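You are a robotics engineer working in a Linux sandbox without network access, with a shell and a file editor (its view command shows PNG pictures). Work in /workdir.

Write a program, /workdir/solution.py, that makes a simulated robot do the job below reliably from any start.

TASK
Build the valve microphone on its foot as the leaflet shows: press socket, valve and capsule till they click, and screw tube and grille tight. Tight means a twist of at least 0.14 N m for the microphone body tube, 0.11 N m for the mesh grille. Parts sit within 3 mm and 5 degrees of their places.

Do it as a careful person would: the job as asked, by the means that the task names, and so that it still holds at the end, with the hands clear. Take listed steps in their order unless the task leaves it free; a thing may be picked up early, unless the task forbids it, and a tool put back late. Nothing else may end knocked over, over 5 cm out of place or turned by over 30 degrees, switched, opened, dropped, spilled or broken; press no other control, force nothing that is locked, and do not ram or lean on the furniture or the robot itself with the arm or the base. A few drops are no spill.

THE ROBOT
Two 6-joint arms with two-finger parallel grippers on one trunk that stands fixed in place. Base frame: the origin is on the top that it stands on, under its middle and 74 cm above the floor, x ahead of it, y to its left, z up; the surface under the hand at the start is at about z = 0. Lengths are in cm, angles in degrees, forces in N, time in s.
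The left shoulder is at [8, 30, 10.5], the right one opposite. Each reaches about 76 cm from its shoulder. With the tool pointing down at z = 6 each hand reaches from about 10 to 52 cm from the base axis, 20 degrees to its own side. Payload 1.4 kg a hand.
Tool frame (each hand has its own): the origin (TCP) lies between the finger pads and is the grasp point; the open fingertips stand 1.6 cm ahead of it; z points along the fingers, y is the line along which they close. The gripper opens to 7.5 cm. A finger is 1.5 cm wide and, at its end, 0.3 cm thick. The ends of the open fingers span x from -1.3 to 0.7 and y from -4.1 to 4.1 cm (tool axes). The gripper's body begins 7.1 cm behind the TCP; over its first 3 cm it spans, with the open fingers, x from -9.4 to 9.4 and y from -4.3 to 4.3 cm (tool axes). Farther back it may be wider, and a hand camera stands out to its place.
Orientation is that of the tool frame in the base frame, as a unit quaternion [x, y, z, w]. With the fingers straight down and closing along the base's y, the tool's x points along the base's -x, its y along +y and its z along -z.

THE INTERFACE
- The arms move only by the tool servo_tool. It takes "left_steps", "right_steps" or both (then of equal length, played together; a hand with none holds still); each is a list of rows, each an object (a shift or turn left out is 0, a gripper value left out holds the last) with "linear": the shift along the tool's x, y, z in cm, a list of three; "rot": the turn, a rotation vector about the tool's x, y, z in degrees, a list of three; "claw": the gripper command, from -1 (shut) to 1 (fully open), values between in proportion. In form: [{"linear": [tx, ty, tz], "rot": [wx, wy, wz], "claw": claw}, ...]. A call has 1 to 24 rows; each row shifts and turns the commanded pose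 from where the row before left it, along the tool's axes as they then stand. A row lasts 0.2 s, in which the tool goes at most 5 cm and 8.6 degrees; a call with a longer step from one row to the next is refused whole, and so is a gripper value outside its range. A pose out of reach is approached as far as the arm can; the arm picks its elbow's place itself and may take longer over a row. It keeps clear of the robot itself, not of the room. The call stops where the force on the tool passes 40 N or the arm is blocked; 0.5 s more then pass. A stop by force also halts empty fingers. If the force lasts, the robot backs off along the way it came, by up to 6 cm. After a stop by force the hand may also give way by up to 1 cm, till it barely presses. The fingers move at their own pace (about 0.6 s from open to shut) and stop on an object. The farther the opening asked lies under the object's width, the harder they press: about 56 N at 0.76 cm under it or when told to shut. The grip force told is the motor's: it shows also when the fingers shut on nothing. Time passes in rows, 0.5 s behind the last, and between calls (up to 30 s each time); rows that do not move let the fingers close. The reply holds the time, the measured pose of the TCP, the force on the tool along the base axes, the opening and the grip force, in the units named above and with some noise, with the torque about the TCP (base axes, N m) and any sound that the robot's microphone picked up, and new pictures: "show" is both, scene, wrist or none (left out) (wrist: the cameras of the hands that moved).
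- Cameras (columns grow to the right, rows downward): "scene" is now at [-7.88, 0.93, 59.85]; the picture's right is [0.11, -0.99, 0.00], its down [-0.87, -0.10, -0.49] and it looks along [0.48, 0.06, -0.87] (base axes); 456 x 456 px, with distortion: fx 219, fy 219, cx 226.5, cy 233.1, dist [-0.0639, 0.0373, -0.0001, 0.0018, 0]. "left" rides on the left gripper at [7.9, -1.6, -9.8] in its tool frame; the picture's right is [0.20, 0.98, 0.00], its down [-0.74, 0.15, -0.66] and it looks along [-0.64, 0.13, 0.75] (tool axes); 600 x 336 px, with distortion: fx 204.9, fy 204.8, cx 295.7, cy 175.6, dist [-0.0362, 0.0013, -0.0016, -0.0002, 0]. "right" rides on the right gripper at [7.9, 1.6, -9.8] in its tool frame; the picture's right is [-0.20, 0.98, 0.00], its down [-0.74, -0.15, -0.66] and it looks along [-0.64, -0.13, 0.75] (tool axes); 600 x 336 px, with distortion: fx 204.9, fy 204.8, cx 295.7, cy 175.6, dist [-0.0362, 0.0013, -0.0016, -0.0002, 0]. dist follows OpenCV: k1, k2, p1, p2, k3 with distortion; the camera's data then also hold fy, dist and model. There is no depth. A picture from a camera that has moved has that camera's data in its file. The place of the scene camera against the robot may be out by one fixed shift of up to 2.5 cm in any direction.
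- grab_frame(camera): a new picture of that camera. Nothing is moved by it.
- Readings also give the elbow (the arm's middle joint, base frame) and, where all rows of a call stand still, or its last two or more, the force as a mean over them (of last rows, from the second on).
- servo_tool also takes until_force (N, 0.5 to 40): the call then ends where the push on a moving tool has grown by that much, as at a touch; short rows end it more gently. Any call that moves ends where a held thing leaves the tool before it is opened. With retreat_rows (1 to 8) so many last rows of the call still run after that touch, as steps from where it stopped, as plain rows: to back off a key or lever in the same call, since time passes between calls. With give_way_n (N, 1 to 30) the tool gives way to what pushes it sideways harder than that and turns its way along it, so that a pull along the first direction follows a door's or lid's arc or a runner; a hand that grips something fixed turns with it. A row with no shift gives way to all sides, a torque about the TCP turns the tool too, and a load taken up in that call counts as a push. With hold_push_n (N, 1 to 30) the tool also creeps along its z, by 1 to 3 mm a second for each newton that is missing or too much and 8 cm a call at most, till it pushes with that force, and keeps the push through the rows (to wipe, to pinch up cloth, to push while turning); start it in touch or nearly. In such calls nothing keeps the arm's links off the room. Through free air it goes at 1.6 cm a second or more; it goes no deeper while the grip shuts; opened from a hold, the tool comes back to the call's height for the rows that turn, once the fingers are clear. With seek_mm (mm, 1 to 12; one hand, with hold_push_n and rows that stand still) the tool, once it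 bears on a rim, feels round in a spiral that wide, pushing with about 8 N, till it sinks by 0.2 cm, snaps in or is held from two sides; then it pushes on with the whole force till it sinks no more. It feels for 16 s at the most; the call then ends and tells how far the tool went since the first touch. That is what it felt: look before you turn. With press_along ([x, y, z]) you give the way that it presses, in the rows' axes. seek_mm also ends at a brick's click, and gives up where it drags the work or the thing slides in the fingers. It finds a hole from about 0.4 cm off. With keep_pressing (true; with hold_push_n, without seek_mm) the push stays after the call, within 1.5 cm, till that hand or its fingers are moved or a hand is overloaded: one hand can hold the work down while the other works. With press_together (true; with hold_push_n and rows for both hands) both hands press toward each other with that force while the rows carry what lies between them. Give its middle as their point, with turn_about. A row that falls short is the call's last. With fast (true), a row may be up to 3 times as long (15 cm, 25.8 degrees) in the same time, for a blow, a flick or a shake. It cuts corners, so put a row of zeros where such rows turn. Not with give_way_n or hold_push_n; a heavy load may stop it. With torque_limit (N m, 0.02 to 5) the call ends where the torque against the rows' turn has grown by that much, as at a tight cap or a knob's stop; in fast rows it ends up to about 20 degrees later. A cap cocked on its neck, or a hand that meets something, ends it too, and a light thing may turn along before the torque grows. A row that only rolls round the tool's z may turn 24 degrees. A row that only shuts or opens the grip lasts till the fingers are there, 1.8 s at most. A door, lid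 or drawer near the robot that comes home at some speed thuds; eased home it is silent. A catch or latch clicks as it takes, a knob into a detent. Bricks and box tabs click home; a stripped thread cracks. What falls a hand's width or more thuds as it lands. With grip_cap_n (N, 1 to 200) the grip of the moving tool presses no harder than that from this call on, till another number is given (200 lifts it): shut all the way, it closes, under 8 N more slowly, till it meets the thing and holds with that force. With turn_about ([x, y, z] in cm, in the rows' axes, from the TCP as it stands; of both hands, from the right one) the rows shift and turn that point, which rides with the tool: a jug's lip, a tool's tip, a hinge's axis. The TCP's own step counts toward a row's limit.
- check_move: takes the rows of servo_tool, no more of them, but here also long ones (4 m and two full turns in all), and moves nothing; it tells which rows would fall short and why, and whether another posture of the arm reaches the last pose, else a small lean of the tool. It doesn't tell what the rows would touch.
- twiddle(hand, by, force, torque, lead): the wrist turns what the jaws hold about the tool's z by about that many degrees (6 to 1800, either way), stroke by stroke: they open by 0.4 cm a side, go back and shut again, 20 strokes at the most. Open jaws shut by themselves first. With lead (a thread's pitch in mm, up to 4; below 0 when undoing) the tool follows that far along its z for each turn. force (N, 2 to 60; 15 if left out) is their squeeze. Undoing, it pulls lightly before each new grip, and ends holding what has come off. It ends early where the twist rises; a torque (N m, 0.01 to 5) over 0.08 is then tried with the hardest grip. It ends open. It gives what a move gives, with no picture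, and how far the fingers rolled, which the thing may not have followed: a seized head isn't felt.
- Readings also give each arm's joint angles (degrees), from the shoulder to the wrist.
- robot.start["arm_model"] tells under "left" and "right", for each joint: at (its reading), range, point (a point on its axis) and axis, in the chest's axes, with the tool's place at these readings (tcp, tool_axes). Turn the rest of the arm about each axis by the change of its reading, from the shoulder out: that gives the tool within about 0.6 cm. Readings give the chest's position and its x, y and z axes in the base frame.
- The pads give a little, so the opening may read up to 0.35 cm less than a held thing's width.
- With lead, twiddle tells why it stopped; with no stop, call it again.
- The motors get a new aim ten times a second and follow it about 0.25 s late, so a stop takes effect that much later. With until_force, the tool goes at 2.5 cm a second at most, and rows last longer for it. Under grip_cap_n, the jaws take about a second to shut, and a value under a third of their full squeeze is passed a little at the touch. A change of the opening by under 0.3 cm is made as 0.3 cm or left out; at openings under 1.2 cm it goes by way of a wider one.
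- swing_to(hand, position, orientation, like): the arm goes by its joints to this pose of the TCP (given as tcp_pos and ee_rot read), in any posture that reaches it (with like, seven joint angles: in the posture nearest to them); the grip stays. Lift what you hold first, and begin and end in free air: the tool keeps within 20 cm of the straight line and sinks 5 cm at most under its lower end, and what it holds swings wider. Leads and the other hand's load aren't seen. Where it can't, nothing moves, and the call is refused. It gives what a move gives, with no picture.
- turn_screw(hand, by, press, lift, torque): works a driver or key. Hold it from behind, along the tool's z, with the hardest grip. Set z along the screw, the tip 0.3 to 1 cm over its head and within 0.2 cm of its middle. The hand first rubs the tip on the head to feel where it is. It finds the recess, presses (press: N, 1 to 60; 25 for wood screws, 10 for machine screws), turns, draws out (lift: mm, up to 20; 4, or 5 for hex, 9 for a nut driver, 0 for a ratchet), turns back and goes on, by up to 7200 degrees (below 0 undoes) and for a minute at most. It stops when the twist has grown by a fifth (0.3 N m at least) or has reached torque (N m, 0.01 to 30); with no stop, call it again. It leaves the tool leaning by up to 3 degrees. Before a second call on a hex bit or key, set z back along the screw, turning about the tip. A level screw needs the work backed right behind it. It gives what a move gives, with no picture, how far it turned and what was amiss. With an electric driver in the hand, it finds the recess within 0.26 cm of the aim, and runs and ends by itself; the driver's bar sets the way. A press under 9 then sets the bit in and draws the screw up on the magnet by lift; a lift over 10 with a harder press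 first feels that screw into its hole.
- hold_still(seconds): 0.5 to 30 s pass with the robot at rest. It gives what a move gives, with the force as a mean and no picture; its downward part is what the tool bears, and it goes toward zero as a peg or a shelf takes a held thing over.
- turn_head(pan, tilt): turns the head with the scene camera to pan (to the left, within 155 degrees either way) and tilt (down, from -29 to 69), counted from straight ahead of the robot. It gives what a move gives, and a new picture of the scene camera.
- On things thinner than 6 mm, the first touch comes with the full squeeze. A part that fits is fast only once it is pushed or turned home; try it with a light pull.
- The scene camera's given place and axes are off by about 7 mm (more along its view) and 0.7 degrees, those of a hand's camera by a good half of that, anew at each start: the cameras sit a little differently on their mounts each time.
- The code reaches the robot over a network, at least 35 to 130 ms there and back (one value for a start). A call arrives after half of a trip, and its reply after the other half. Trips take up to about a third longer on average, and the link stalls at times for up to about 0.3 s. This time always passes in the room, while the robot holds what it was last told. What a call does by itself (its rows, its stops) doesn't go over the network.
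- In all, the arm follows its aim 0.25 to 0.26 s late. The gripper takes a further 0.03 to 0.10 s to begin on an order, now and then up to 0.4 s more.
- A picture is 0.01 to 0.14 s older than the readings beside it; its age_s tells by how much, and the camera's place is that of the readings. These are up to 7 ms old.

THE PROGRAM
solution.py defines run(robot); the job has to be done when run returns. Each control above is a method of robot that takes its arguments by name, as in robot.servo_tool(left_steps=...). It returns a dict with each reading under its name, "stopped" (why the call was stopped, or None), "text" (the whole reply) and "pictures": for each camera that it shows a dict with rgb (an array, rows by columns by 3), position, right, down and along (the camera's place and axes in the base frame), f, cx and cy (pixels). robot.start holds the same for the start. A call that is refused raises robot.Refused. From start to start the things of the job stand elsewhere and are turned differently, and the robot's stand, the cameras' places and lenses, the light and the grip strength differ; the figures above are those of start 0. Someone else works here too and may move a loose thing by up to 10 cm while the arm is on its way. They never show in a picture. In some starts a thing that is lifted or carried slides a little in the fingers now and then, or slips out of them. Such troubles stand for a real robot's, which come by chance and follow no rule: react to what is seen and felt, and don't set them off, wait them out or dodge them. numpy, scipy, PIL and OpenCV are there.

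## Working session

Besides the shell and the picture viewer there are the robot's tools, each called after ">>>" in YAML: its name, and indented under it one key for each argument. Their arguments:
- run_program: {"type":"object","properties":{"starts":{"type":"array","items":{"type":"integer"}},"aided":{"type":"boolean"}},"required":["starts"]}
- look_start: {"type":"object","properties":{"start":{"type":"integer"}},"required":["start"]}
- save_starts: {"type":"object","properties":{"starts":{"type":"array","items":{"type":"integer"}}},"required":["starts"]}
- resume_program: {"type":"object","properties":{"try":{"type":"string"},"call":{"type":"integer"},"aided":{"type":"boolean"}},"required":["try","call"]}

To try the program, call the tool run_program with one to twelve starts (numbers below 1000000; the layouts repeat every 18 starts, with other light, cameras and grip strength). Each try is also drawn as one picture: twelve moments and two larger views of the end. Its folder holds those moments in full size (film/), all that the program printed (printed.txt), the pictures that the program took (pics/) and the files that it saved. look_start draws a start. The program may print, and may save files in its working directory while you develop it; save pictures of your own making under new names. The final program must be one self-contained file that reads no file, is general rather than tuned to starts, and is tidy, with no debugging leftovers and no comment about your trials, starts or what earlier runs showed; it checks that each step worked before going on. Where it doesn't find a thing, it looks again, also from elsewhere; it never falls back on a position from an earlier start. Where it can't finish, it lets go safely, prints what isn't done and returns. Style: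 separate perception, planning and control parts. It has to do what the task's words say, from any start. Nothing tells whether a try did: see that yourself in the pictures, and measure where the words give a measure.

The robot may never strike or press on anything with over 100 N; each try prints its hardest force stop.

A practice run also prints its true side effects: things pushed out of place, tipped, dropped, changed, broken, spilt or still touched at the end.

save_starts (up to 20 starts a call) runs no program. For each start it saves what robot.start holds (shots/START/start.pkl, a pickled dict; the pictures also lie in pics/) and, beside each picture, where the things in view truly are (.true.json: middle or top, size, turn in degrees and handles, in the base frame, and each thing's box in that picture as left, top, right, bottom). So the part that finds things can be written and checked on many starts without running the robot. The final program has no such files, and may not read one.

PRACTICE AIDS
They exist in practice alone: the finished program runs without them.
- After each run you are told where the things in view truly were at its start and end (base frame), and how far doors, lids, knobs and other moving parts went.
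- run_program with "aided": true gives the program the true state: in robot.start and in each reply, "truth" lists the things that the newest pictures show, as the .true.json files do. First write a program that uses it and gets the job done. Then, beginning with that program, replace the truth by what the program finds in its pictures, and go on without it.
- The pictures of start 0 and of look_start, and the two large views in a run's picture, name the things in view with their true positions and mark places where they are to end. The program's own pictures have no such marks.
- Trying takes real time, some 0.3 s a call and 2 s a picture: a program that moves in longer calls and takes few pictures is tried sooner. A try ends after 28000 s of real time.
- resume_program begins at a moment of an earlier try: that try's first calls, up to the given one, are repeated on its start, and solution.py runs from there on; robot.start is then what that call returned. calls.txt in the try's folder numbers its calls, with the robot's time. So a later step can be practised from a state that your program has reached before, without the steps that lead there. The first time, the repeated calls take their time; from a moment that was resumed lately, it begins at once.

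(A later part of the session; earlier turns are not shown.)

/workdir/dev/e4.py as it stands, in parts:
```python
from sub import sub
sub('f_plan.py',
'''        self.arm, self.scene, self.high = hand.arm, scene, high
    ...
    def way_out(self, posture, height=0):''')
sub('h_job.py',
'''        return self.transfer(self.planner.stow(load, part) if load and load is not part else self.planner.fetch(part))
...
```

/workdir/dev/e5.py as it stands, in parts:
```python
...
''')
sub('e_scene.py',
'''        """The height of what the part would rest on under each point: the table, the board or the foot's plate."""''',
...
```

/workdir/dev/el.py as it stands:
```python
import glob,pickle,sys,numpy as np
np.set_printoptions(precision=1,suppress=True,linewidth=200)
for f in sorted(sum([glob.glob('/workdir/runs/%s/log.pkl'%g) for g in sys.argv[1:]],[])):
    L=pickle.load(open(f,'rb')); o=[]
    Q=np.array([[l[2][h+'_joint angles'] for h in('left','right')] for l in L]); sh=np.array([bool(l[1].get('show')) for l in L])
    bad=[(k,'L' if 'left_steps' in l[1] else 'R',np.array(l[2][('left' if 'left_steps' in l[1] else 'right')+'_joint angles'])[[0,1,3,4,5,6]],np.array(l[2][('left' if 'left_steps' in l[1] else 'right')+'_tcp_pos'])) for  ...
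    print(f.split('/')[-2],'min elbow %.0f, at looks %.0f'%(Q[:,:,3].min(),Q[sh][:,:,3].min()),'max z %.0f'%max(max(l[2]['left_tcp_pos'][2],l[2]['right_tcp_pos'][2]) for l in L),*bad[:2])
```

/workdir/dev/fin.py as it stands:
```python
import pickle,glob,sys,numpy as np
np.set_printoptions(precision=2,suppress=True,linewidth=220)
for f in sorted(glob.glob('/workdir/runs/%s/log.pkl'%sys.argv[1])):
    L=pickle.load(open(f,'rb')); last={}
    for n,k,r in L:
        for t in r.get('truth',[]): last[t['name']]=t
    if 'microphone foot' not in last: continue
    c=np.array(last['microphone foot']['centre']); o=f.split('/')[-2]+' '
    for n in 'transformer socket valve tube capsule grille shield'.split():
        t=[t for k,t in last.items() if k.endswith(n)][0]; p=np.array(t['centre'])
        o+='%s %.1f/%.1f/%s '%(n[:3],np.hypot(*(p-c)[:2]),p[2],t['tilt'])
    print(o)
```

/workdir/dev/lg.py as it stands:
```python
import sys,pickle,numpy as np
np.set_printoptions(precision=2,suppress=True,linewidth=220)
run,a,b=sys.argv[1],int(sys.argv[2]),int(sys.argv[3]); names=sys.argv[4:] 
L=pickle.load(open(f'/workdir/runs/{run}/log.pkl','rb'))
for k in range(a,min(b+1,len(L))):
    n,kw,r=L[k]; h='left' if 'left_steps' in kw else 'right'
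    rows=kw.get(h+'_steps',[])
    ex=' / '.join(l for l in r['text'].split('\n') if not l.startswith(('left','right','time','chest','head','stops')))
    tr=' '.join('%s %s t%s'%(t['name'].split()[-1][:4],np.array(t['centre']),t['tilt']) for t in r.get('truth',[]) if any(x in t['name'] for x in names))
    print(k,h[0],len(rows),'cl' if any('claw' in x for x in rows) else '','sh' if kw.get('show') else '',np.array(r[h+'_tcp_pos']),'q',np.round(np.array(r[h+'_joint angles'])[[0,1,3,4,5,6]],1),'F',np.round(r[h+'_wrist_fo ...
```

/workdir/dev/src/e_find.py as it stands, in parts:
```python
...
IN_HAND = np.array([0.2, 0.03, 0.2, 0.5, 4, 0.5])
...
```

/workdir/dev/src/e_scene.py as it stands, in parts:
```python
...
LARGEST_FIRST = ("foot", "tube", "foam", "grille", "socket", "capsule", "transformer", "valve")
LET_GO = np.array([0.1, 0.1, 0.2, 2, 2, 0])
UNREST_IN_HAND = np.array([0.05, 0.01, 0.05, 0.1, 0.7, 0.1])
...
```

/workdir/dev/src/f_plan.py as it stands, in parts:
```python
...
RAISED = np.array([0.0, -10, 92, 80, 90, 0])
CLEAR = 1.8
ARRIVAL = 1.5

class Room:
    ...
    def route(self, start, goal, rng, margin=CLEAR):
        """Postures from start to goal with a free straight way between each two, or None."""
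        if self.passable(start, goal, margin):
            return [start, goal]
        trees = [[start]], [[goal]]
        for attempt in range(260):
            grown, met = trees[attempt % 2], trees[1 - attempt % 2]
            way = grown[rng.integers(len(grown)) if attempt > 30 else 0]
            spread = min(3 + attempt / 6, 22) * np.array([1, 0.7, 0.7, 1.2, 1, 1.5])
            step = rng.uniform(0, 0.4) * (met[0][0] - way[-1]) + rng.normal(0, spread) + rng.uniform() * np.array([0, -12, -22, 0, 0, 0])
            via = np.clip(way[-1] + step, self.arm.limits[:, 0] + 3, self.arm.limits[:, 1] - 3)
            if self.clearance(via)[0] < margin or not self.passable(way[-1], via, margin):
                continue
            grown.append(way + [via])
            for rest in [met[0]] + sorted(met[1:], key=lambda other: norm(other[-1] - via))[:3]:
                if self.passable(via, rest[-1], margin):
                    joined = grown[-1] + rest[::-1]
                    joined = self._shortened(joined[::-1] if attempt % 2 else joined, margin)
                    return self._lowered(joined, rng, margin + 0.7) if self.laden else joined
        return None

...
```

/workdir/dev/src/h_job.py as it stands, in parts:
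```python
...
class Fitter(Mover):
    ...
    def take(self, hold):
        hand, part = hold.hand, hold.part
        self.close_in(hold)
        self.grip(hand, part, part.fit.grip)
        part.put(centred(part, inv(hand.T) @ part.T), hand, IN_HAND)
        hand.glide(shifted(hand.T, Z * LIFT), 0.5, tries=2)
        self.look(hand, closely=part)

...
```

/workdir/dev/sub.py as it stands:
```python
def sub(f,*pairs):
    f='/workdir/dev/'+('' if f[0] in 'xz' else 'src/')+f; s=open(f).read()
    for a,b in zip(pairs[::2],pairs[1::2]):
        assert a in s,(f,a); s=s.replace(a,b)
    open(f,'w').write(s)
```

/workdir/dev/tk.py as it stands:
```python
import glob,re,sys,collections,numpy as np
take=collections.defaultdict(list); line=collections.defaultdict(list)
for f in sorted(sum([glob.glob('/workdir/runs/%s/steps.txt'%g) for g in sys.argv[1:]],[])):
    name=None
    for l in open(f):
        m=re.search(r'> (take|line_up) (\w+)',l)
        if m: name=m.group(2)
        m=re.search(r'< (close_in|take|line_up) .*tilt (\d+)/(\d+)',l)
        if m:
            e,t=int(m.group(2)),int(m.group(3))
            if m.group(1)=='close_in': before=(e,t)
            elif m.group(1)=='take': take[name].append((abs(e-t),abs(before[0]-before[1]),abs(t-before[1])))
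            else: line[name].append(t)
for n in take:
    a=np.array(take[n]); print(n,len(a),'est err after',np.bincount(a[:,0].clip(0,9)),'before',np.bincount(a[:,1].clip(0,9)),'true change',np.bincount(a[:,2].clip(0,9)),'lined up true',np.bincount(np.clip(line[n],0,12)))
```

```bash
cd /workdir/dev && python - <<'E'
from sub import sub
sub('f_plan.py','''CLEAR = 1.8
''','''LEAST_VIA = np.array([-145.0, -23, 30, -85, 18, -115])
CLEAR = 1.8
''') if 0 else None
sub('f_plan.py','''            via = np.clip(way[-1] + step, self.arm.limits[:, 0] + 3, self.arm.limits[:, 1] - 3)
''','''            via = np.clip(way[-1] + step, self.arm.limits[:, 0] + [3, 3, ELBOW_BEND, 3, 3, 3], self.arm.limits[:, 1] - 3)
''','''CLEAR = 1.8
''','''ELBOW_BEND = 28
CLEAR = 1.8
''')
sub('e_scene.py','''LET_GO =''','''GRIPPED = np.array([0.2, 0.03, 0.2, 0.5, 1.2, 0.5])
LET_GO =''')
sub('h_job.py','hand, IN_HAND)','hand, GRIPPED)')
E
cd ..; dev/build.sh dev/zdev.py dev/x_full.py
```

```text
(no output)
```

>>> run_program:
  starts: [211,212,213,215,216,217,218,219,220,221,222,223]
  aided: true

```text
start 211: the program ran to its end; ended at 1436 s after 867 calls; force stops 0; side effects: none; picture: runs/039_start211/film.png
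truly, at the start (base frame, cm): microphone foot middle [27.4, 14.5, 3.2], turned -14.0 degrees; output transformer middle [31.2, 29.1, 2.5], turned 161.0 degrees; foam pop shield middle [20.4, -10.8, 3.9], turned -76.0 degrees; valve socket middle [39.8, 20.9, 2.0], turned 135.0 degrees; glass valve middle [25.8, 29.4, 2.2], turned 46.0 degrees; microphone body tube middle [39.2, -6.7, 3.5], turned -147.0 degrees; microphone capsule middle [16.3, 0.4, 1.1], turned 16.0 degrees; mesh grille middle [39.2, -15.7, 3.5], turned -88.0 degrees; microphone kit board middle [30.8, 12.9, 0.8], turned -90.0 degrees; microphone leaflet middle [54.2, 11.6, 13.3], turned -89.0 degrees; yellow kids t-shirt middle [31.2, 57.7, 2.7], its own corners (two of the hem, then the upper outer ends) [[24.3, 59.2, 0.1], [37.8, 68.7, 0.7], [38.8, 55.0, 0.2], [31.0, 56.4, 0.1]], the middle of its top edge [37.4, 54.9, 0.6], 20% lying open; stickers stock case middle [73.5, -15.0, 4.0], turned 0.0 degrees
truly, at the end (base frame, cm): microphone foot middle [27.4, 14.4, 3.2], turned -15.0 degrees; foam pop shield middle [27.5, 14.4, 17.6], turned -11.0 degrees; microphone body tube middle [27.4, 14.4, 9.5], turned -134.0 degrees; mesh grille middle [27.4, 14.4, 16.2], turned -46.0 degrees; yellow kids t-shirt middle [31.2, 57.7, 2.7], its own corners (two of the hem, then the upper outer ends) [[24.3, 59.2, 0.1], [37.8, 68.7, 0.7], [38.8, 55.0, 0.2], [31.0, 56.4, 0.1]], the middle of its top edge [37.4, 54.9, 0.6], 20% lying open; microphone kit board middle [30.8, 12.9, 0.8], turned -90.0 degrees
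While fitting the capsule: the foam is not where it was.
done ['foam'] calls 868 time 1435.5 cpu 118

start 212: the program ran to its end; ended at 1413 s after 852 calls; force stops 0; side effects: none; picture: runs/039_start212/film.png
truly, at the start (base frame, cm): microphone foot middle [26.2, 4.0, 3.2], turned 164.0 degrees; output transformer middle [40.2, 1.7, 2.5], turned -41.0 degrees; foam pop shield middle [15.3, -16.5, 3.2], turned -23.0 degrees; valve socket middle [32.0, -7.0, 2.0], turned -72.0 degrees; glass valve middle [26.4, -13.2, 2.2], turned -179.0 degrees; microphone body tube middle [40.1, -18.5, 3.5], turned -134.0 degrees; microphone capsule middle [21.3, -7.8, 2.2], turned -144.0 degrees; mesh grille middle [29.3, -28.3, 3.5], turned -6.0 degrees; yellow kids t-shirt middle [31.2, 47.7, 2.7], its own corners (two of the hem, then the upper outer ends) [[24.3, 49.2, 0.1], [37.8, 58.7, 0.7], [38.8, 45.0, 0.2], [31.0, 46.4, 0.1]], the middle of its top edge [37.4, 44.9, 0.6], 20% lying open; microphone kit board middle [30.8, 2.9, 0.8], turned -90.0 degrees; microphone leaflet middle [54.1, 0.2, 13.3], turned -91.0 degrees; stickers stock case middle [73.5, -25.0, 4.0], turned 0.0 degrees
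truly, at the end (base frame, cm): microphone foot middle [26.2, 4.0, 3.2], turned 163.0 degrees; foam pop shield middle [26.2, 3.9, 17.6], turned 8.0 degrees; microphone body tube middle [26.2, 4.0, 9.5], turned -3.0 degrees; mesh grille middle [26.2, 4.0, 16.2], turned 53.0 degrees; yellow kids t-shirt middle [31.2, 47.7, 2.7], its own corners (two of the hem, then the upper outer ends) [[24.3, 49.2, 0.1], [37.8, 58.7, 0.7], [38.8, 45.0, 0.2], [31.0, 46.4, 0.1]], the middle of its top edge [37.4, 44.9, 0.6], 20% lying open
done ['foam'] calls 853 time 1413.4 cpu 113

start 213: the program ran to its end; ended at 2423 s after 1508 calls; force stops 0; side effects: none; picture: runs/039_start213/film.png
truly, at the start (base frame, cm): microphone foot middle [28.6, 13.3, 3.2], turned 149.0 degrees; output transformer middle [41.1, 27.9, 2.5], turned 45.0 degrees; foam pop shield middle [20.0, -8.4, 3.9], turned -23.0 degrees; valve socket middle [25.9, 29.1, 2.0], turned -63.0 degrees; glass valve middle [40.8, 14.0, 2.2], turned 119.0 degrees; microphone body tube middle [38.4, -0.4, 3.5], turned 99.0 degrees; microphone capsule middle [15.6, 1.2, 1.7], turned 86.0 degrees; mesh grille middle [24.7, -17.7, 3.5], turned 73.0 degrees; microphone leaflet middle [54.7, 22.9, 13.3], turned -91.0 degrees; microphone kit board middle [30.8, 12.9, 0.8], turned -90.0 degrees; yellow kids t-shirt middle [31.2, 57.7, 2.7], its own corners (two of the hem, then the upper outer ends) [[24.3, 59.2, 0.1], [37.8, 68.7, 0.7], [38.8, 55.0, 0.2], [31.0, 56.4, 0.1]], the middle of its top edge [37.4, 54.9, 0.6], 20% lying open; stickers stock case middle [73.5, -15.0, 4.0], turned 0.0 degrees
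truly, at the end (base frame, cm): microphone foot middle [28.6, 13.2, 3.2], turned 148.0 degrees; foam pop shield middle [28.6, 13.1, 17.6], turned -20.0 degrees; microphone body tube middle [28.6, 13.2, 9.5], turned 169.0 degrees; mesh grille middle [28.6, 13.2, 16.2], turned 92.0 degrees; yellow kids t-shirt middle [31.2, 57.7, 2.7], its own corners (two of the hem, then the upper outer ends) [[24.3, 59.2, 0.1], [37.8, 68.7, 0.7], [38.8, 55.0, 0.2], [31.0, 56.4, 0.1]], the middle of its top edge [37.4, 54.9, 0.6], 20% lying open; microphone leaflet middle [54.7, 22.9, 13.3], turned -91.0 degrees; microphone kit board middle [30.8, 12.9, 0.8], turned -90.0 degrees
While fitting the transformer: the transformer is not where it was.
While fitting the tube: the tube cannot be lined up.
done ['foam'] calls 1509 time 2423.1 cpu 172

start 215: the program ran to its end; ended at 1584 s after 956 calls; force stops 0; side effects: none; picture: runs/039_start215/film.png
truly, at the start (base frame, cm): microphone foot middle [29.1, 2.8, 3.2], turned -90.0 degrees; output transformer middle [38.2, 23.5, 2.5], turned 20.0 degrees; foam pop shield middle [17.5, -14.9, 3.9], turned 32.0 degrees; valve socket middle [29.1, 15.4, 2.0], turned 104.0 degrees; glass valve middle [29.5, 21.0, 2.2], turned 93.0 degrees; microphone body tube middle [29.9, -10.1, 3.5], turned -145.0 degrees; microphone capsule middle [18.2, -7.0, 2.2], turned 71.0 degrees; mesh grille middle [31.2, -19.7, 3.5], turned -114.0 degrees; yellow kids t-shirt middle [31.2, 47.7, 2.7], its own corners (two of the hem, then the upper outer ends) [[24.3, 49.2, 0.1], [37.8, 58.7, 0.7], [38.8, 45.0, 0.2], [31.0, 46.4, 0.1]], the middle of its top edge [37.4, 44.9, 0.6], 20% lying open; microphone leaflet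 middle [53.9, 2.9, 13.3], turned -90.0 degrees; microphone kit board middle [29.1, 2.8, 0.8], turned -90.0 degrees; stickers stock case middle [73.5, -25.0, 4.0], turned 0.0 degrees
truly, at the end (base frame, cm): microphone foot middle [29.1, 2.8, 3.2], turned -92.0 degrees; foam pop shield middle [29.2, 2.8, 17.6], turned 62.0 degrees; microphone body tube middle [29.1, 2.8, 9.5], turned -78.0 degrees; mesh grille middle [29.1, 2.8, 16.2], turned -111.0 degrees; yellow kids t-shirt middle [31.2, 47.7, 2.7], its own corners (two of the hem, then the upper outer ends) [[24.3, 49.2, 0.1], [37.8, 58.7, 0.7], [38.8, 45.0, 0.2], [31.0, 46.4, 0.1]], the middle of its top edge [37.4, 44.9, 0.6], 20% lying open
While fitting the transformer: the transformer is not where it was.
While fitting the transformer: the left arm was stopped in row 6 (left hand): the held thing left the tool; the commanded pose is now the measured one.
While fitting the capsule: the left arm was stopped in row 5 (left hand): the held thing left the tool; the commanded pose is now the measured one.
done ['foam'] calls 957 time 1583.8 cpu 126

start 216: the program ran to its end; ended at 1561 s after 972 calls; force stops 0; side effects: none; picture: runs/039_start216/film.png
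truly, at the start (base frame, cm): microphone foot middle [26.9, 11.1, 3.2], turned -102.0 degrees; output transformer middle [38.9, 31.8, 2.5], turned 127.0 degrees; foam pop shield middle [15.9, -6.4, 3.3], turned -170.0 degrees; valve socket middle [32.8, 25.8, 2.0], turned 16.0 degrees; glass valve middle [39.2, 8.4, 2.2], turned -174.0 degrees; microphone body tube middle [27.0, -8.8, 3.5], turned -179.0 degrees; microphone capsule middle [15.7, 10.0, 1.1], turned 101.0 degrees; mesh grille middle [32.5, -19.2, 3.5], turned 0.0 degrees; microphone kit board middle [30.8, 12.9, 0.8], turned -90.0 degrees; microphone leaflet middle [54.6, 10.8, 13.3], turned -90.0 degrees; yellow kids t-shirt middle [31.2, 57.7, 2.7], its own corners (two of the hem, then the upper outer ends) [[24.3, 59.2, 0.1], [37.8, 68.7, 0.7], [38.8, 55.0, 0.2], [31.0, 56.4, 0.1]], the middle of its top edge [37.4, 54.9, 0.6], 20% lying open; stickers stock case middle [73.5, -15.0, 4.0], turned 0.0 degrees
truly, at the end (base frame, cm): microphone foot middle [26.9, 11.1, 3.2], turned -103.0 degrees; foam pop shield middle [27.0, 11.1, 17.6], turned -89.0 degrees; microphone body tube middle [26.9, 11.1, 9.5], turned -156.0 degrees; mesh grille middle [26.9, 11.1, 16.2], turned -14.0 degrees; yellow kids t-shirt middle [31.2, 57.7, 2.7], its own corners (two of the hem, then the upper outer ends) [[24.3, 59.2, 0.1], [37.8, 68.7, 0.7], [38.8, 55.0, 0.2], [31.0, 56.4, 0.1]], the middle of its top edge [37.4, 54.9, 0.6], 20% lying open; microphone kit board middle [30.8, 12.9, 0.8], turned -90.0 degrees
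done ['foam'] calls 973 time 1561.3 cpu 124

start 217: the program ran to its end; ended at 1605 s after 952 calls; force stops 0; side effects: none; picture: runs/039_start217/film.png
truly, at the start (base frame, cm): microphone foot middle [28.3, -1.3, 3.2], turned 90.0 degrees; output transformer middle [27.4, 23.1, 2.5], turned 102.0 degrees; foam pop shield middle [25.3, -14.6, 3.9], turned -90.0 degrees; valve socket middle [37.0, 24.0, 2.0], turned 108.0 degrees; glass valve middle [39.4, 6.1, 2.2], turned 71.0 degrees; microphone body tube middle [39.1, -1.8, 3.5], turned -130.0 degrees; microphone capsule middle [19.6, 10.9, 2.2], turned 46.0 degrees; mesh grille middle [37.5, -23.7, 3.5], turned 177.0 degrees; microphone leaflet middle [53.9, 7.9, 13.3], turned -90.0 degrees; microphone kit board middle [30.8, 7.9, 0.8], turned -90.0 degrees; yellow kids t-shirt middle [31.2, 52.7, 2.7], its own corners (two of the hem, then the upper outer ends) [[24.3, 54.2, 0.1], [37.8, 63.7, 0.7], [38.8, 50.0, 0.2], [31.0, 51.4, 0.1]], the middle of its top edge [37.4, 49.9, 0.6], 20% lying open; stickers stock case middle [73.5, -20.0, 4.0], turned 0.0 degrees
truly, at the end (base frame, cm): microphone foot middle [28.3, -1.3, 3.2], turned 89.0 degrees; foam pop shield middle [28.4, -1.4, 17.6], turned -70.0 degrees; microphone body tube middle [28.3, -1.3, 9.5], turned 143.0 degrees; mesh grille middle [28.3, -1.3, 16.2], turned 155.0 degrees; yellow kids t-shirt middle [31.2, 52.7, 2.7], its own corners (two of the hem, then the upper outer ends) [[24.3, 54.2, 0.1], [37.8, 63.7, 0.7], [38.8, 50.0, 0.2], [31.0, 51.4, 0.1]], the middle of its top edge [37.4, 49.9, 0.6], 20% lying open; microphone kit board middle [30.8, 7.9, 0.8], turned -90.0 degrees
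While fitting the valve: the valve is not where it was.
done ['foam'] calls 953 time 1604.7 cpu 135

start 218: the program ran to its end; ended at 1544 s after 894 calls; force stops 0; side effects: none; picture: runs/039_start218/film.png
truly, at the start (base frame, cm): microphone foot middle [25.7, 13.8, 3.2], turned 171.0 degrees; output transformer middle [33.3, 25.9, 2.5], turned -27.0 degrees; foam pop shield middle [12.4, -9.2, 3.3], turned 70.0 degrees; valve socket middle [38.0, 3.5, 2.0], turned -179.0 degrees; glass valve middle [27.0, 31.8, 2.2], turned 90.0 degrees; microphone body tube middle [36.4, 12.7, 3.5], turned 152.0 degrees; microphone capsule middle [20.1, -5.0, 2.2], turned 87.0 degrees; mesh grille middle [27.4, -19.0, 3.5], turned -163.0 degrees; microphone leaflet middle [54.4, 15.6, 13.3], turned -89.0 degrees; microphone kit board middle [29.0, 11.9, 0.8], turned -94.0 degrees; yellow kids t-shirt middle [31.2, 57.7, 2.7], its own corners (two of the hem, then the upper outer ends) [[24.3, 59.2, 0.1], [37.8, 68.7, 0.7], [38.8, 55.0, 0.2], [31.0, 56.4, 0.1]], the middle of its top edge [37.4, 54.9, 0.6], 20% lying open; stickers stock case middle [73.5, -15.0, 4.0], turned 0.0 degrees
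truly, at the end (base frame, cm): microphone foot middle [25.6, 13.8, 3.2], turned 167.0 degrees; foam pop shield middle [25.6, 13.7, 17.6], turned -31.0 degrees; microphone body tube middle [25.6, 13.8, 9.5], turned 77.0 degrees; mesh grille middle [25.6, 13.8, 16.2], turned -148.0 degrees; yellow kids t-shirt middle [31.2, 57.7, 2.7], its own corners (two of the hem, then the upper outer ends) [[24.3, 59.2, 0.1], [37.8, 68.7, 0.7], [38.8, 55.0, 0.2], [31.0, 56.4, 0.1]], the middle of its top edge [37.4, 54.9, 0.6], 20% lying open; microphone kit board middle [29.0, 11.9, 0.8], turned -94.0 degrees; microphone leaflet middle [54.4, 15.6, 13.3], turned -89.0 degrees
done ['foam'] calls 895 time 1544.3 cpu 114

start 219: the program ran to its end; ended at 1441 s after 882 calls; force stops 0; side effects: none; picture: runs/039_start219/film.png
truly, at the start (base frame, cm): microphone foot middle [26.0, 12.8, 3.2], turned 162.0 degrees; output transformer middle [40.7, 8.5, 2.5], turned -109.0 degrees; foam pop shield middle [25.9, -11.2, 3.9], turned 165.0 degrees; valve socket middle [25.7, 32.2, 2.0], turned 144.0 degrees; glass valve middle [36.5, 13.8, 2.2], turned -48.0 degrees; microphone body tube middle [32.2, -1.4, 3.5], turned 12.0 degrees; microphone capsule middle [21.9, 1.1, 2.2], turned -112.0 degrees; mesh grille middle [41.5, -16.6, 3.5], turned 39.0 degrees; microphone leaflet middle [53.9, 12.9, 13.3], turned -90.0 degrees; microphone kit board middle [30.8, 12.9, 0.8], turned -90.0 degrees; yellow kids t-shirt middle [31.2, 57.7, 2.7], its own corners (two of the hem, then the upper outer ends) [[24.3, 59.2, 0.1], [37.8, 68.7, 0.7], [38.8, 55.0, 0.2], [31.0, 56.4, 0.1]], the middle of its top edge [37.4, 54.9, 0.6], 20% lying open; stickers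 stock case middle [73.5, -15.0, 4.0], turned 0.0 degrees
truly, at the end (base frame, cm): microphone foot middle [26.0, 12.7, 3.2], turned 160.0 degrees; foam pop shield middle [25.9, 12.7, 17.6], turned -112.0 degrees; microphone body tube middle [26.0, 12.7, 9.5], turned -178.0 degrees; mesh grille middle [26.0, 12.7, 16.2], turned 77.0 degrees; yellow kids t-shirt middle [31.2, 57.7, 2.7], its own corners (two of the hem, then the upper outer ends) [[24.3, 59.2, 0.1], [37.8, 68.7, 0.7], [38.8, 55.0, 0.2], [31.0, 56.4, 0.1]], the middle of its top edge [37.4, 54.9, 0.6], 20% lying open; microphone kit board middle [30.8, 12.9, 0.8], turned -90.0 degrees
While fitting the transformer: the tube is not where it was.
While fitting the foam: the left arm was stopped in row 12 (left hand): the held thing left the tool; the commanded pose is now the measured one.
While fitting the foam: the left arm was stopped in row 6 (left hand): the held thing left the tool; the commanded pose is now the measured one.
While fitting the foam: the foam has not gone in.
done ['foam'] calls 883 time 1441.2 cpu 121

start 220: the program ran to its end; ended at 1755 s after 1037 calls; force stops 0; side effects: none; picture: runs/039_start220/film.png
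truly, at the start (base frame, cm): microphone foot middle [30.2, 3.7, 3.2], turned -98.0 degrees; output transformer middle [25.7, 18.5, 2.5], turned -6.0 degrees; foam pop shield middle [11.9, -15.5, 3.6], turned 115.0 degrees; valve socket middle [21.1, 24.6, 2.0], turned -65.0 degrees; glass valve middle [27.7, -6.7, 2.1], turned -85.0 degrees; microphone body tube middle [33.1, 19.8, 3.5], turned 26.0 degrees; microphone capsule middle [11.0, 16.8, 1.1], turned 62.0 degrees; mesh grille middle [18.9, -25.3, 3.5], turned 121.0 degrees; microphone leaflet middle [49.7, 7.9, 13.3], turned -90.0 degrees; microphone kit board middle [25.3, 5.2, 0.8], turned -90.0 degrees; stickers stock case middle [68.5, -20.0, 4.0], turned 0.0 degrees; yellow kids t-shirt middle [26.2, 52.7, 2.7], its own corners (two of the hem, then the upper outer ends) [[19.3, 54.2, 0.1], [32.8, 63.7, 0.7], [33.8, 50.0, 0.2], [26.0, 51.4, 0.1]], the middle of its top edge [32.4, 49.9, 0.6], 20% lying open
truly, at the end (base frame, cm): microphone foot middle [30.2, 3.8, 3.2], turned -100.0 degrees; foam pop shield middle [30.2, 3.7, 17.6], turned -112.0 degrees; microphone body tube middle [30.2, 3.8, 9.5], turned -54.0 degrees; mesh grille middle [30.2, 3.8, 16.2], turned -132.0 degrees; yellow kids t-shirt middle [26.2, 52.7, 2.7], its own corners (two of the hem, then the upper outer ends) [[19.3, 54.2, 0.1], [32.8, 63.7, 0.7], [33.8, 50.0, 0.2], [26.0, 51.4, 0.1]], the middle of its top edge [32.4, 49.9, 0.6], 20% lying open; microphone leaflet middle [49.7, 7.9, 13.3], turned -90.0 degrees; microphone kit board middle [25.2, 5.2, 0.8], turned -90.0 degrees
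While fitting the tube: the left arm was stopped in row 6 (left hand): the held thing left the tool; the commanded pose is now the measured one.
done ['foam'] calls 1038 time 1754.9 cpu 136

start 221: the program ran to its end; ended at 1506 s after 882 calls; force stops 0; side effects: none; picture: runs/039_start221/film.png
truly, at the start (base frame, cm): microphone foot middle [31.6, 10.2, 3.2], turned -14.0 degrees; output transformer middle [38.0, 28.3, 2.5], turned -95.0 degrees; foam pop shield middle [17.1, 17.3, 3.5], turned -40.0 degrees; valve socket middle [31.9, 29.4, 2.0], turned 47.0 degrees; glass valve middle [41.5, -2.0, 2.2], turned 64.0 degrees; microphone body tube middle [36.3, -5.1, 6.3], turned -90.0 degrees; microphone capsule middle [16.7, -2.9, 1.4], turned 70.0 degrees; mesh grille middle [37.7, -21.5, 3.5], turned 162.0 degrees; microphone leaflet middle [53.9, 7.9, 13.3], turned -90.0 degrees; microphone kit board middle [30.8, 7.9, 0.8], turned -90.0 degrees; yellow kids t-shirt middle [31.2, 52.7, 2.7], its own corners (two of the hem, then the upper outer ends) [[24.3, 54.2, 0.1], [37.8, 63.7, 0.7], [38.8, 50.0, 0.2], [31.0, 51.4, 0.1]], the middle of its top edge [37.4, 49.9, 0.6], 20% lying open; stickers stock case middle [73.5, -20.0, 4.0], turned 0.0 degrees
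truly, at the end (base frame, cm): microphone foot middle [31.7, 10.2, 3.2], turned -16.0 degrees; foam pop shield middle [31.6, 10.1, 17.6], turned -99.0 degrees; microphone body tube middle [31.7, 10.2, 9.5], turned -129.0 degrees; mesh grille middle [31.7, 10.2, 16.2], turned -109.0 degrees; yellow kids t-shirt middle [31.2, 52.7, 2.7], its own corners (two of the hem, then the upper outer ends) [[24.3, 54.2, 0.1], [37.8, 63.7, 0.7], [38.8, 50.0, 0.2], [31.0, 51.4, 0.1]], the middle of its top edge [37.4, 49.9, 0.6], 20% lying open; microphone kit board middle [30.8, 7.9, 0.8], turned -90.0 degrees
done ['foam'] calls 883 time 1505.7 cpu 118

start 222: the program ran to its end; ended at 1682 s after 1012 calls; force stops 0; side effects: none; picture: runs/039_start222/film.png
truly, at the start (base frame, cm): microphone foot middle [30.6, 0.7, 3.2], turned -89.0 degrees; output transformer middle [40.6, 18.7, 2.5], turned -48.0 degrees; foam pop shield middle [15.4, -14.5, 2.8], turned -148.0 degrees; valve socket middle [28.1, 20.1, 2.0], turned -174.0 degrees; glass valve middle [40.7, 4.3, 2.2], turned 26.0 degrees; microphone body tube middle [27.8, -10.6, 3.5], turned -156.0 degrees; microphone capsule middle [20.1, 9.9, 2.2], turned -132.0 degrees; mesh grille middle [39.0, -26.2, 3.5], turned -139.0 degrees; yellow kids t-shirt middle [31.2, 47.7, 2.7], its own corners (two of the hem, then the upper outer ends) [[24.3, 49.2, 0.1], [37.8, 58.7, 0.7], [38.8, 45.0, 0.2], [31.0, 46.4, 0.1]], the middle of its top edge [37.4, 44.9, 0.6], 20% lying open; microphone leaflet middle [53.9, 2.9, 13.3], turned -90.0 degrees; microphone kit board middle [30.6, 0.7, 0.8], turned -89.0 degrees; stickers stock case middle [73.5, -25.0, 4.0], turned 0.0 degrees
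truly, at the end (base frame, cm): microphone foot middle [30.6, 0.8, 3.2], turned -90.0 degrees; foam pop shield middle [30.6, 0.8, 17.6], turned -99.0 degrees; microphone body tube middle [30.6, 0.8, 9.5], turned -6.0 degrees; mesh grille middle [30.6, 0.8, 16.2], turned -96.0 degrees; yellow kids t-shirt middle [31.2, 47.7, 2.7], its own corners (two of the hem, then the upper outer ends) [[24.3, 49.2, 0.1], [37.8, 58.7, 0.7], [38.8, 45.0, 0.2], [31.0, 46.4, 0.1]], the middle of its top edge [37.4, 44.9, 0.6], 20% lying open
While fitting the valve: there is no room to get at the valve.
While fitting the valve: the valve is not where it was.
While fitting the tube: the right arm was stopped in row 14 (right hand): the held thing left the tool; the commanded pose is now the measured one.
While fitting the tube: the grille is not where it was.
While fitting the tube: no hand can take it to its place.
done ['foam'] calls 1013 time 1682.1 cpu 170

start 223: the program ran to its end; ended at 1642 s after 1032 calls; force stops 0; side effects: none; picture: runs/039_start223/film.png
truly, at the start (base frame, cm): microphone foot middle [35.4, 3.9, 3.2], turned 95.0 degrees; output transformer middle [31.8, 16.9, 2.5], turned 175.0 degrees; foam pop shield middle [16.2, -10.6, 3.4], turned 23.0 degrees; valve socket middle [30.7, 27.9, 2.0], turned -10.0 degrees; glass valve middle [41.1, 18.0, 2.2], turned 169.0 degrees; microphone body tube middle [40.6, -7.5, 3.5], turned 53.0 degrees; microphone capsule middle [15.5, -1.8, 1.1], turned -96.0 degrees; mesh grille middle [39.0, -19.1, 3.5], turned -114.0 degrees; microphone kit board middle [30.8, 7.9, 0.8], turned -90.0 degrees; yellow kids t-shirt middle [31.2, 52.7, 2.7], its own corners (two of the hem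, then the upper outer ends) [[24.3, 54.2, 0.1], [37.8, 63.7, 0.7], [38.8, 50.0, 0.2], [31.0, 51.4, 0.1]], the middle of its top edge [37.4, 49.9, 0.6], 20% lying open; microphone leaflet middle [54.5, 4.1, 13.3], turned -90.0 degrees; stickers stock case middle [73.5, -20.0, 4.0], turned 0.0 degrees
truly, at the end (base frame, cm): microphone foot middle [35.4, 3.9, 3.2], turned 93.0 degrees; foam pop shield middle [35.5, 3.9, 17.6], turned 87.0 degrees; microphone body tube middle [35.4, 3.9, 9.5], turned -166.0 degrees; mesh grille middle [35.4, 3.9, 16.2], turned -94.0 degrees; yellow kids t-shirt middle [31.2, 52.7, 2.7], its own corners (two of the hem, then the upper outer ends) [[24.3, 54.2, 0.1], [37.8, 63.7, 0.7], [38.8, 50.0, 0.2], [31.0, 51.4, 0.1]], the middle of its top edge [37.4, 49.9, 0.6], 20% lying open; microphone kit board middle [30.8, 7.9, 0.8], turned -90.0 degrees
While fitting the tube: the left arm was stopped in row 7 (left hand): the held thing left the tool; the commanded pose is now the measured one.
While fitting the foam: the foam is not where it was.
done ['foam'] calls 1033 time 1641.6 cpu 138
```

```bash
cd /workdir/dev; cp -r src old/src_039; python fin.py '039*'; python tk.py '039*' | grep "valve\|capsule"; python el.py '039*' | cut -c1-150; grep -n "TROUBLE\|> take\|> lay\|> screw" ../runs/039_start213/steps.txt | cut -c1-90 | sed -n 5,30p
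```

```text
039_start211 tra 0.1/5.7/0 soc 0.1/7.3/1 val 0.0/10.2/1 tub 0.0/9.5/0 cap 0.0/14.9/0 gri 0.0/16.2/0 shi 0.1/17.6/0 
039_start212 tra 0.0/5.7/0 soc 0.0/7.3/0 val 0.0/10.2/0 tub 0.0/9.5/0 cap 0.0/14.9/0 gri 0.0/16.2/0 shi 0.1/17.6/0 
039_start213 tra 0.0/5.7/0 soc 0.0/7.3/0 val 0.0/10.2/0 tub 0.0/9.5/0 cap 0.0/14.9/0 gri 0.0/16.2/0 shi 0.1/17.6/0 
039_start215 tra 0.1/5.7/0 soc 0.1/7.3/0 val 0.1/10.2/0 tub 0.0/9.5/0 cap 0.0/14.9/0 gri 0.0/16.2/0 shi 0.1/17.6/0 
039_start216 tra 0.1/5.7/0 soc 0.1/7.3/0 val 0.1/10.2/0 tub 0.0/9.5/0 cap 0.0/14.9/0 gri 0.0/16.2/0 shi 0.1/17.6/0 
039_start217 tra 0.1/5.7/0 soc 0.1/7.3/0 val 0.1/10.2/0 tub 0.0/9.5/0 cap 0.0/14.9/0 gri 0.0/16.2/0 shi 0.1/17.6/0 
039_start218 tra 0.1/5.7/0 soc 0.1/7.3/0 val 0.1/10.2/0 tub 0.0/9.5/0 cap 0.0/14.9/0 gri 0.0/16.2/0 shi 0.1/17.6/0 
039_start219 tra 0.0/5.7/0 soc 0.0/7.3/0 val 0.0/10.2/0 tub 0.0/9.5/0 cap 0.0/14.9/0 gri 0.0/16.2/0 shi 0.1/17.6/0 
039_start220 tra 0.0/5.7/0 soc 0.0/7.3/0 val 0.0/10.2/0 tub 0.0/9.5/0 cap 0.0/14.9/0 gri 0.0/16.2/0 shi 0.1/17.6/0 
039_start221 tra 0.0/5.7/0 soc 0.0/7.3/0 val 0.0/10.2/0 tub 0.0/9.5/0 cap 0.0/14.9/0 gri 0.0/16.2/0 shi 0.1/17.6/0 
039_start222 tra 0.1/5.7/0 soc 0.1/7.3/0 val 0.1/10.2/0 tub 0.0/9.5/0 cap 0.0/14.9/0 gri 0.0/16.2/0 shi 0.0/17.6/0 
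039_start223 tra 0.0/5.7/0 soc 0.0/7.3/0 val 0.0/10.2/0 tub 0.0/9.5/0 cap 0.0/14.9/0 gri 0.0/16.2/0 shi 0.1/17.6/0 
valve 23 est err after [12  7  3  1] before [16  3  4] true change [16  5  2] lined up true [3 4 2 2 1]
capsule 14 est err after [6 6 1 1] before [10  4] true change [11  3] lined up true [2 9 1]
039_start211 min elbow 35, at looks 35 max z 46
039_start212 min elbow 26, at looks 26 max z 36
039_start213 min elbow 24, at looks 26 max z 42 (178, 'R', array([ 63.4,  11.6, 105.5,   7.7,  85.9,  -2.2]), array([27.1, 14.3, 13.3])) (1096, 'R', a
039_start215 min elbow 31, at looks 31 max z 48
039_start216 min elbow 47, at looks 47 max z 38
039_start217 min elbow 30, at looks 35 max z 39
039_start218 min elbow 42, at looks 42 max z 39
039_start219 min elbow 49, at looks 49 max z 38
039_start220 min elbow 21, at looks 21 max z 47
039_start221 min elbow 46, at looks 46 max z 40 (210, 'R', array([ 57.5,  10. , 107.8,  10.6,  86.5,  -1.8]), array([30.6, 10.2, 12.1]))
039_start222 min elbow 52, at looks 61 max z 37
039_start223 min elbow 30, at looks 45 max z 41 (198, 'L', array([ 51.9,  -2.1, 125. ,  12.5, 124.5,  26.7]), array([35.3,  5.1, 10.1]))
68: 108  258.6 > take valve
77: 126  296.0 > lay_down valve
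86: 142  320.3 > take valve
133: 234  471.8 > take tube
165: 431  776.0 TROUBLE tube the tube cannot be lined up
177: 512  896.9 TROUBLE tube the tube cannot be lined up
189: 612 1048.0 TROUBLE tube the tube cannot be lined up
201: 719 1206.7 TROUBLE tube the tube cannot be lined up
202: 719 1206.7 > lay_down tube
211: 735 1240.0 > take tube
245: 789 1329.8 > screw tube
275:1028 1673.5 > take capsule
284:1047 1712.3 > lay_down capsule
293:1059 1735.1 > take capsule
332:1132 1856.1 > take grille
360:1178 1929.9 > screw grille
390:1418 2272.6 > take foam
```

```bash
cd /workdir/dev; sed -n '133,172p' ../runs/039_start213/steps.txt | cut -c1-190 | sed 's/ [a-z][a-z][a-z] [-.0-9]*\/[^*]*|tub/ tub/'; python lg.py 039_start213 395 412 | cut -c1-130; sed -n '60,175p' ../runs/039_start222/steps.txt | grep -n "TROUBLE\|> take\|> lay\|> find\|CHANGED\|> inspect\|< find" | cut -c1-200| sed 's/ [a-z][a-z][a-z] [-.0-9]*\/[^ ]*|/ /g'
```

```text
 234  471.8 > take tube
 234  471.8 > close_in tube right score -0.7 pitch 80 open 6.66
 239  487.6   look 48 r tub .96/.60|cap .89/.58 tub err [ 0.02 -0.1  -0.04] tilt 90/90 1s
 241  490.3   look 49 r tub .97/.62|cap .89/.60 tub err [ 0.02 -0.1  -0.06] tilt 90/90 0s
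 246  496.4   look 50 r tub .95/.62 tub err [-0.01 -0.09 -0.06] tilt 90/90 0s
 248  498.8   look 51 r tub .92/.67 tub err [-0.02 -0.06 -0.06] tilt 90/90 0s
 248  498.8 < close_in  err [-0.02 -0.06 -0.06] tilt 90/90 on foot [20.82  2.3  89.87] cpu 2
 251  503.9   look 52 r tub* .76/.69 tub err [-0.04 -0.15 -0.03] tilt 89/89 1s
 251  503.9 < take  err [-0.04 -0.15 -0.03] tilt 89/89 on foot [20.59  4.78 89.32] cpu 3
 251  503.9 > carry tube
 253  513.1 < carry  err [ 0.16 -0.1   0.1 ] tilt 3/3 on foot [ 0.58 12.31  2.26] cpu 1
 253  513.1 > insert tube
 253  513.1 > watch tube
 254  518.5 < watch  err [ 0.14 -0.13  0.15] tilt 2/3 on foot [ 0.61 12.35  2.13] cpu 1
 254  518.5 > line_up tube
 255  519.2   look 53 rl tub* .68/.69|foa .94/.73|gri .60/.54|soc .92/.58|val .23/.40 tub err [-0.01 -0.08  0.03] tilt 2/3 1s
 272  544.1   look 54 rl tub* .68/.69|foa .94/.75|gri .59/.53|soc .87/.56|val .14/.40 tub err [ 0.06 -0.09 -0.02] tilt 1/2 1s
 279  552.6   look 55 rl tub* .62/.66|foa .92/.74|gri .67/.50|soc .88/.56|val .20/.39 tub err [ 0.02 -0.11  0.01] tilt 1/1 1s
 279  552.6 < line_up  err [ 0.02 -0.11  0.01] tilt 1/1 on foot [ 0.38 12.02  0.59] cpu 3
 280  554.4 > line_up tube
 281  555.2   look 56 rl tub* .66/.68|foa .94/.75|gri .61/.53|soc .89/.55|val .18/.39 tub err [-0.   -0.12 -0.06] tilt 1/1 1s
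 298  581.6   look 57 rl tub* .66/.68|foa .94/.76|gri .59/.51|soc .42/.56 tub err [-0.01  0.   -0.04] tilt 1/1 1s
 311  602.2   look 58 rl tub* .69/.69|foa .90/.75|gri .64/.53|soc .38/.54 tub err [-0.01  0.01  0.01] tilt 1/1 1s
 311  602.2 < line_up  err [-0.01  0.01  0.01] tilt 1/1 on foot [0.12 7.12 0.83] cpu 3
 312  604.0 > line_up tube
 313  604.8   look 59 rl tub* .65/.67|foa .92/.75|gri .64/.54|soc .42/.56 tub err [0.01 0.01 0.  ] tilt 1/1 1s
 330  630.6   look 60 rl tub* .62/.66 tub err [ 0.06 -0.11 -0.01] tilt 1/1 1s
 347  655.0   look 61 rl tub* .63/.66 tub err [ 0.07 -0.03 -0.04] tilt 1/1 1s
 364  679.4   look 62 rl tub* .59/.64 tub err [-0.02  0.   -0.04] tilt 1/1 1s
 381  703.7   look 63 rl tub* .61/.65|foa .86/.78 tub err [-0.   -0.01 -0.04] tilt 1/1 1s
 398  728.1   look 64 rl tub* .64/.67 tub err [ 0.04 -0.07 -0.01] tilt 2/2 1s
 415  752.5   look 65 rl tub* .64/.67|foa .94/.79 tub err [-0.02 -0.08 -0.04] tilt 1/1 1s
 431  776.0 TROUBLE tube the tube cannot be lined up
 431  776.0 > insert tube
 431  776.0 > watch tube
 431  776.0 < watch  err [-0.   -0.06 -0.12] tilt 1/1 on foot [0.24 4.17 1.04] cpu 0
 431  776.0 > line_up tube
 432  776.8   look 66 rl tub* .62/.66 tub err [ 0.05 -0.22 -0.13] tilt 1/1 1s
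 449  801.7   look 67 rl tub* .64/.67 tub err [ 0.   -0.12 -0.07] tilt 2/2 1s
 465  825.5   look 68 rl tub* .65/.67 tub err [ 0.01 -0.14 -0.08] tilt 2/2 1s
395 r 5   [26.52 14.27 13.29] q [ 81.7  19.3 114.5 -23.5 152.5  23.7] F [ 0. -2.  1.] w 4.6 43.9  
396 r 5   [26.52 14.27 13.29] q [ 81.7  19.3 114.5 -23.5 152.5  23.7] F [-0. -2.  1.] w 4.6 43.9  
397 r 5   [26.51 14.29 13.29] q [ 81.7  19.3 114.5 -23.5 152.5  23.7] F [-0. -2.  1.] w 4.6 43.6  
398 l 1  sh [31.56 28.39 15.89] q [ -8.7 -24.4 120.8  54.2  60.3 -46.9] F [-1. -0. -0.] w 0.85 0.1  
399 r 2   [26.89 14.19 13.38] q [ 81.2  19.1 114.6 -23.8 152.3  24.4] F [-1.  2. -3.] w 4.6 43.7  
400 r 2   [26.89 14.18 13.38] q [ 81.2  19.1 114.6 -23.8 152.3  24.3] F [ 0.  3. -3.] w 4.6 43.3  
401 r 2   [26.9  14.17 13.38] q [ 81.2  19.1 114.6 -23.8 152.3  24.3] F [-0.  3. -3.] w 4.6 44.0  
402 r 2   [26.9  14.17 13.39] q [ 81.2  19.1 114.6 -23.8 152.3  24.3] F [-0.  4. -3.] w 4.6 43.8  
403 r 5   [26.91 14.24 13.38] q [ 81.1  19.1 114.6 -23.8 152.1  24.7] F [-0.  2. -3.] w 4.6 43.5  
404 r 5   [26.93 14.23 13.38] q [ 81.1  19.1 114.6 -23.8 152.   24.7] F [-0.  3. -3.] w 4.6 43.6  
405 r 5   [26.91 14.2  13.39] q [ 81.1  19.  114.6 -23.8 152.1  24.5] F [ 0.  4. -1.] w 4.6 43.6  
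406 r 5   [26.92 14.23 13.35] q [ 81.1  19.  114.6 -23.6 152.   25.3] F [-0.  2. -2.] w 4.6 43.7  
407 r 5   [26.93 14.21 13.37] q [ 81.1  19.  114.7 -23.6 152.   25.2] F [-1.  3. -2.] w 4.6 44.0  
408 r 5   [26.94 14.21 13.37] q [ 81.1  19.  114.7 -23.6 152.   25.2] F [ 0.  3. -3.] w 4.6 44.6  
409 r 5   [26.94 14.2  13.37] q [ 81.   19.  114.7 -23.6 152.   25.2] F [ 0.  3. -3.] w 4.6 44.1  
410 r 5   [26.95 14.2  13.39] q [ 81.   19.  114.7 -23.6 152.   25.2] F [ 0.  3. -3.] w 4.6 43.2  
411 r 5   [26.96 14.19 13.4 ] q [ 81.   18.9 114.7 -23.6 152.   25.2] F [ 1.  2. -2.] w 4.6 43.8  
412 r 5   [26.97 14.18 13.4 ] q [ 81.   18.9 114.7 -23.6 152.   25.2] F [-1.  2. -3.] w 4.6 43.6  
6: 113  232.9 > take valve
10: 123  261.0 TROUBLE valve there is no room to get at the valve
11: 123  261.0 > take valve
13: 128  274.7   look 21 r val .55/.21 val err [-0.15 -0.21  0.18] tilt 88/90 sense 12.0 1s CHANGED valve [-1.15 -0.32  0.08] err [-0.15 -0.21  0.18] tilt 88/90
14: 128  274.7 TROUBLE valve the valve is not where it was
15: 128  274.7 > take valve
24: 151  320.0 > lay_down valve
33: 166  343.7 > take valve
65: 213  428.1 > take tube
74: 228  460.6 > lay_down tube
76: 229  466.7 TROUBLE tube the right arm was stopped in row 14 (right hand): the held thing left the tool; the commanded pose is now the measured one
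77: 231  469.0 > find tube
78: 237  487.6   look 45 l foa 1.00/.62|gri .05/.27|soc .77/.48|val .50/.45 tub  1s CHANGED grille [ 2.4  -0.51 -0.03] err [ 2.19 -0.41 -0.05] tilt 90/0
79: 237  487.6 < find  err [ 0.07 -0.04  0.04] tilt 90/90 on foot [21.74  2.34 90.25] cpu 4
80: 237  487.6 > take tube
82: 242  509.4   look 46 r tub .97/.50|gri -.03/.10|soc .85/.46|cap .72/.54|tra .65/.67 tub err [ 0.09  0.07 -0.01] tilt 90/90 2s CHANGED grille [-0.59  1.34  0.02] err [ 1.6   0.93 -0.03]
83: 242  509.4 TROUBLE tube the grille is not where it was
84: 242  509.4 > take tube
86: 246  520.4   look 47 r tub .90/.52|gri .44/.13|soc .91/.49|cap .73/.60|tra .36/.53 tub err [ 0.11  0.04 -0.02] tilt 90/90 2s CHANGED grille [-1.6  -0.96  0.03] err [-0.   -0.03 -0.01] 
87: 246  520.4 TROUBLE tube the grille is not where it was
88: 246  520.4 > inspect tube
91: 249  531.8 TROUBLE tube no hand can take it to its place
92: 249  531.8 > inspect tube
93: 251  539.9   look 49 r tub .81/.54|foa .73/.64|gri .75/.20|soc .96/.43 tub err [ 0.04  0.06 -0.03] tilt 90/90 1s CHANGED grille [-0.   -0.1  -0.02] err [-0.05 -0.05 -0.02] tilt 0/0
95: 251  539.9 TROUBLE tube no hand can take it to its place
96: 251  539.9 > take grille
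105: 265  569.2 > lay_down grille
114: 279  591.5 > take tube
```

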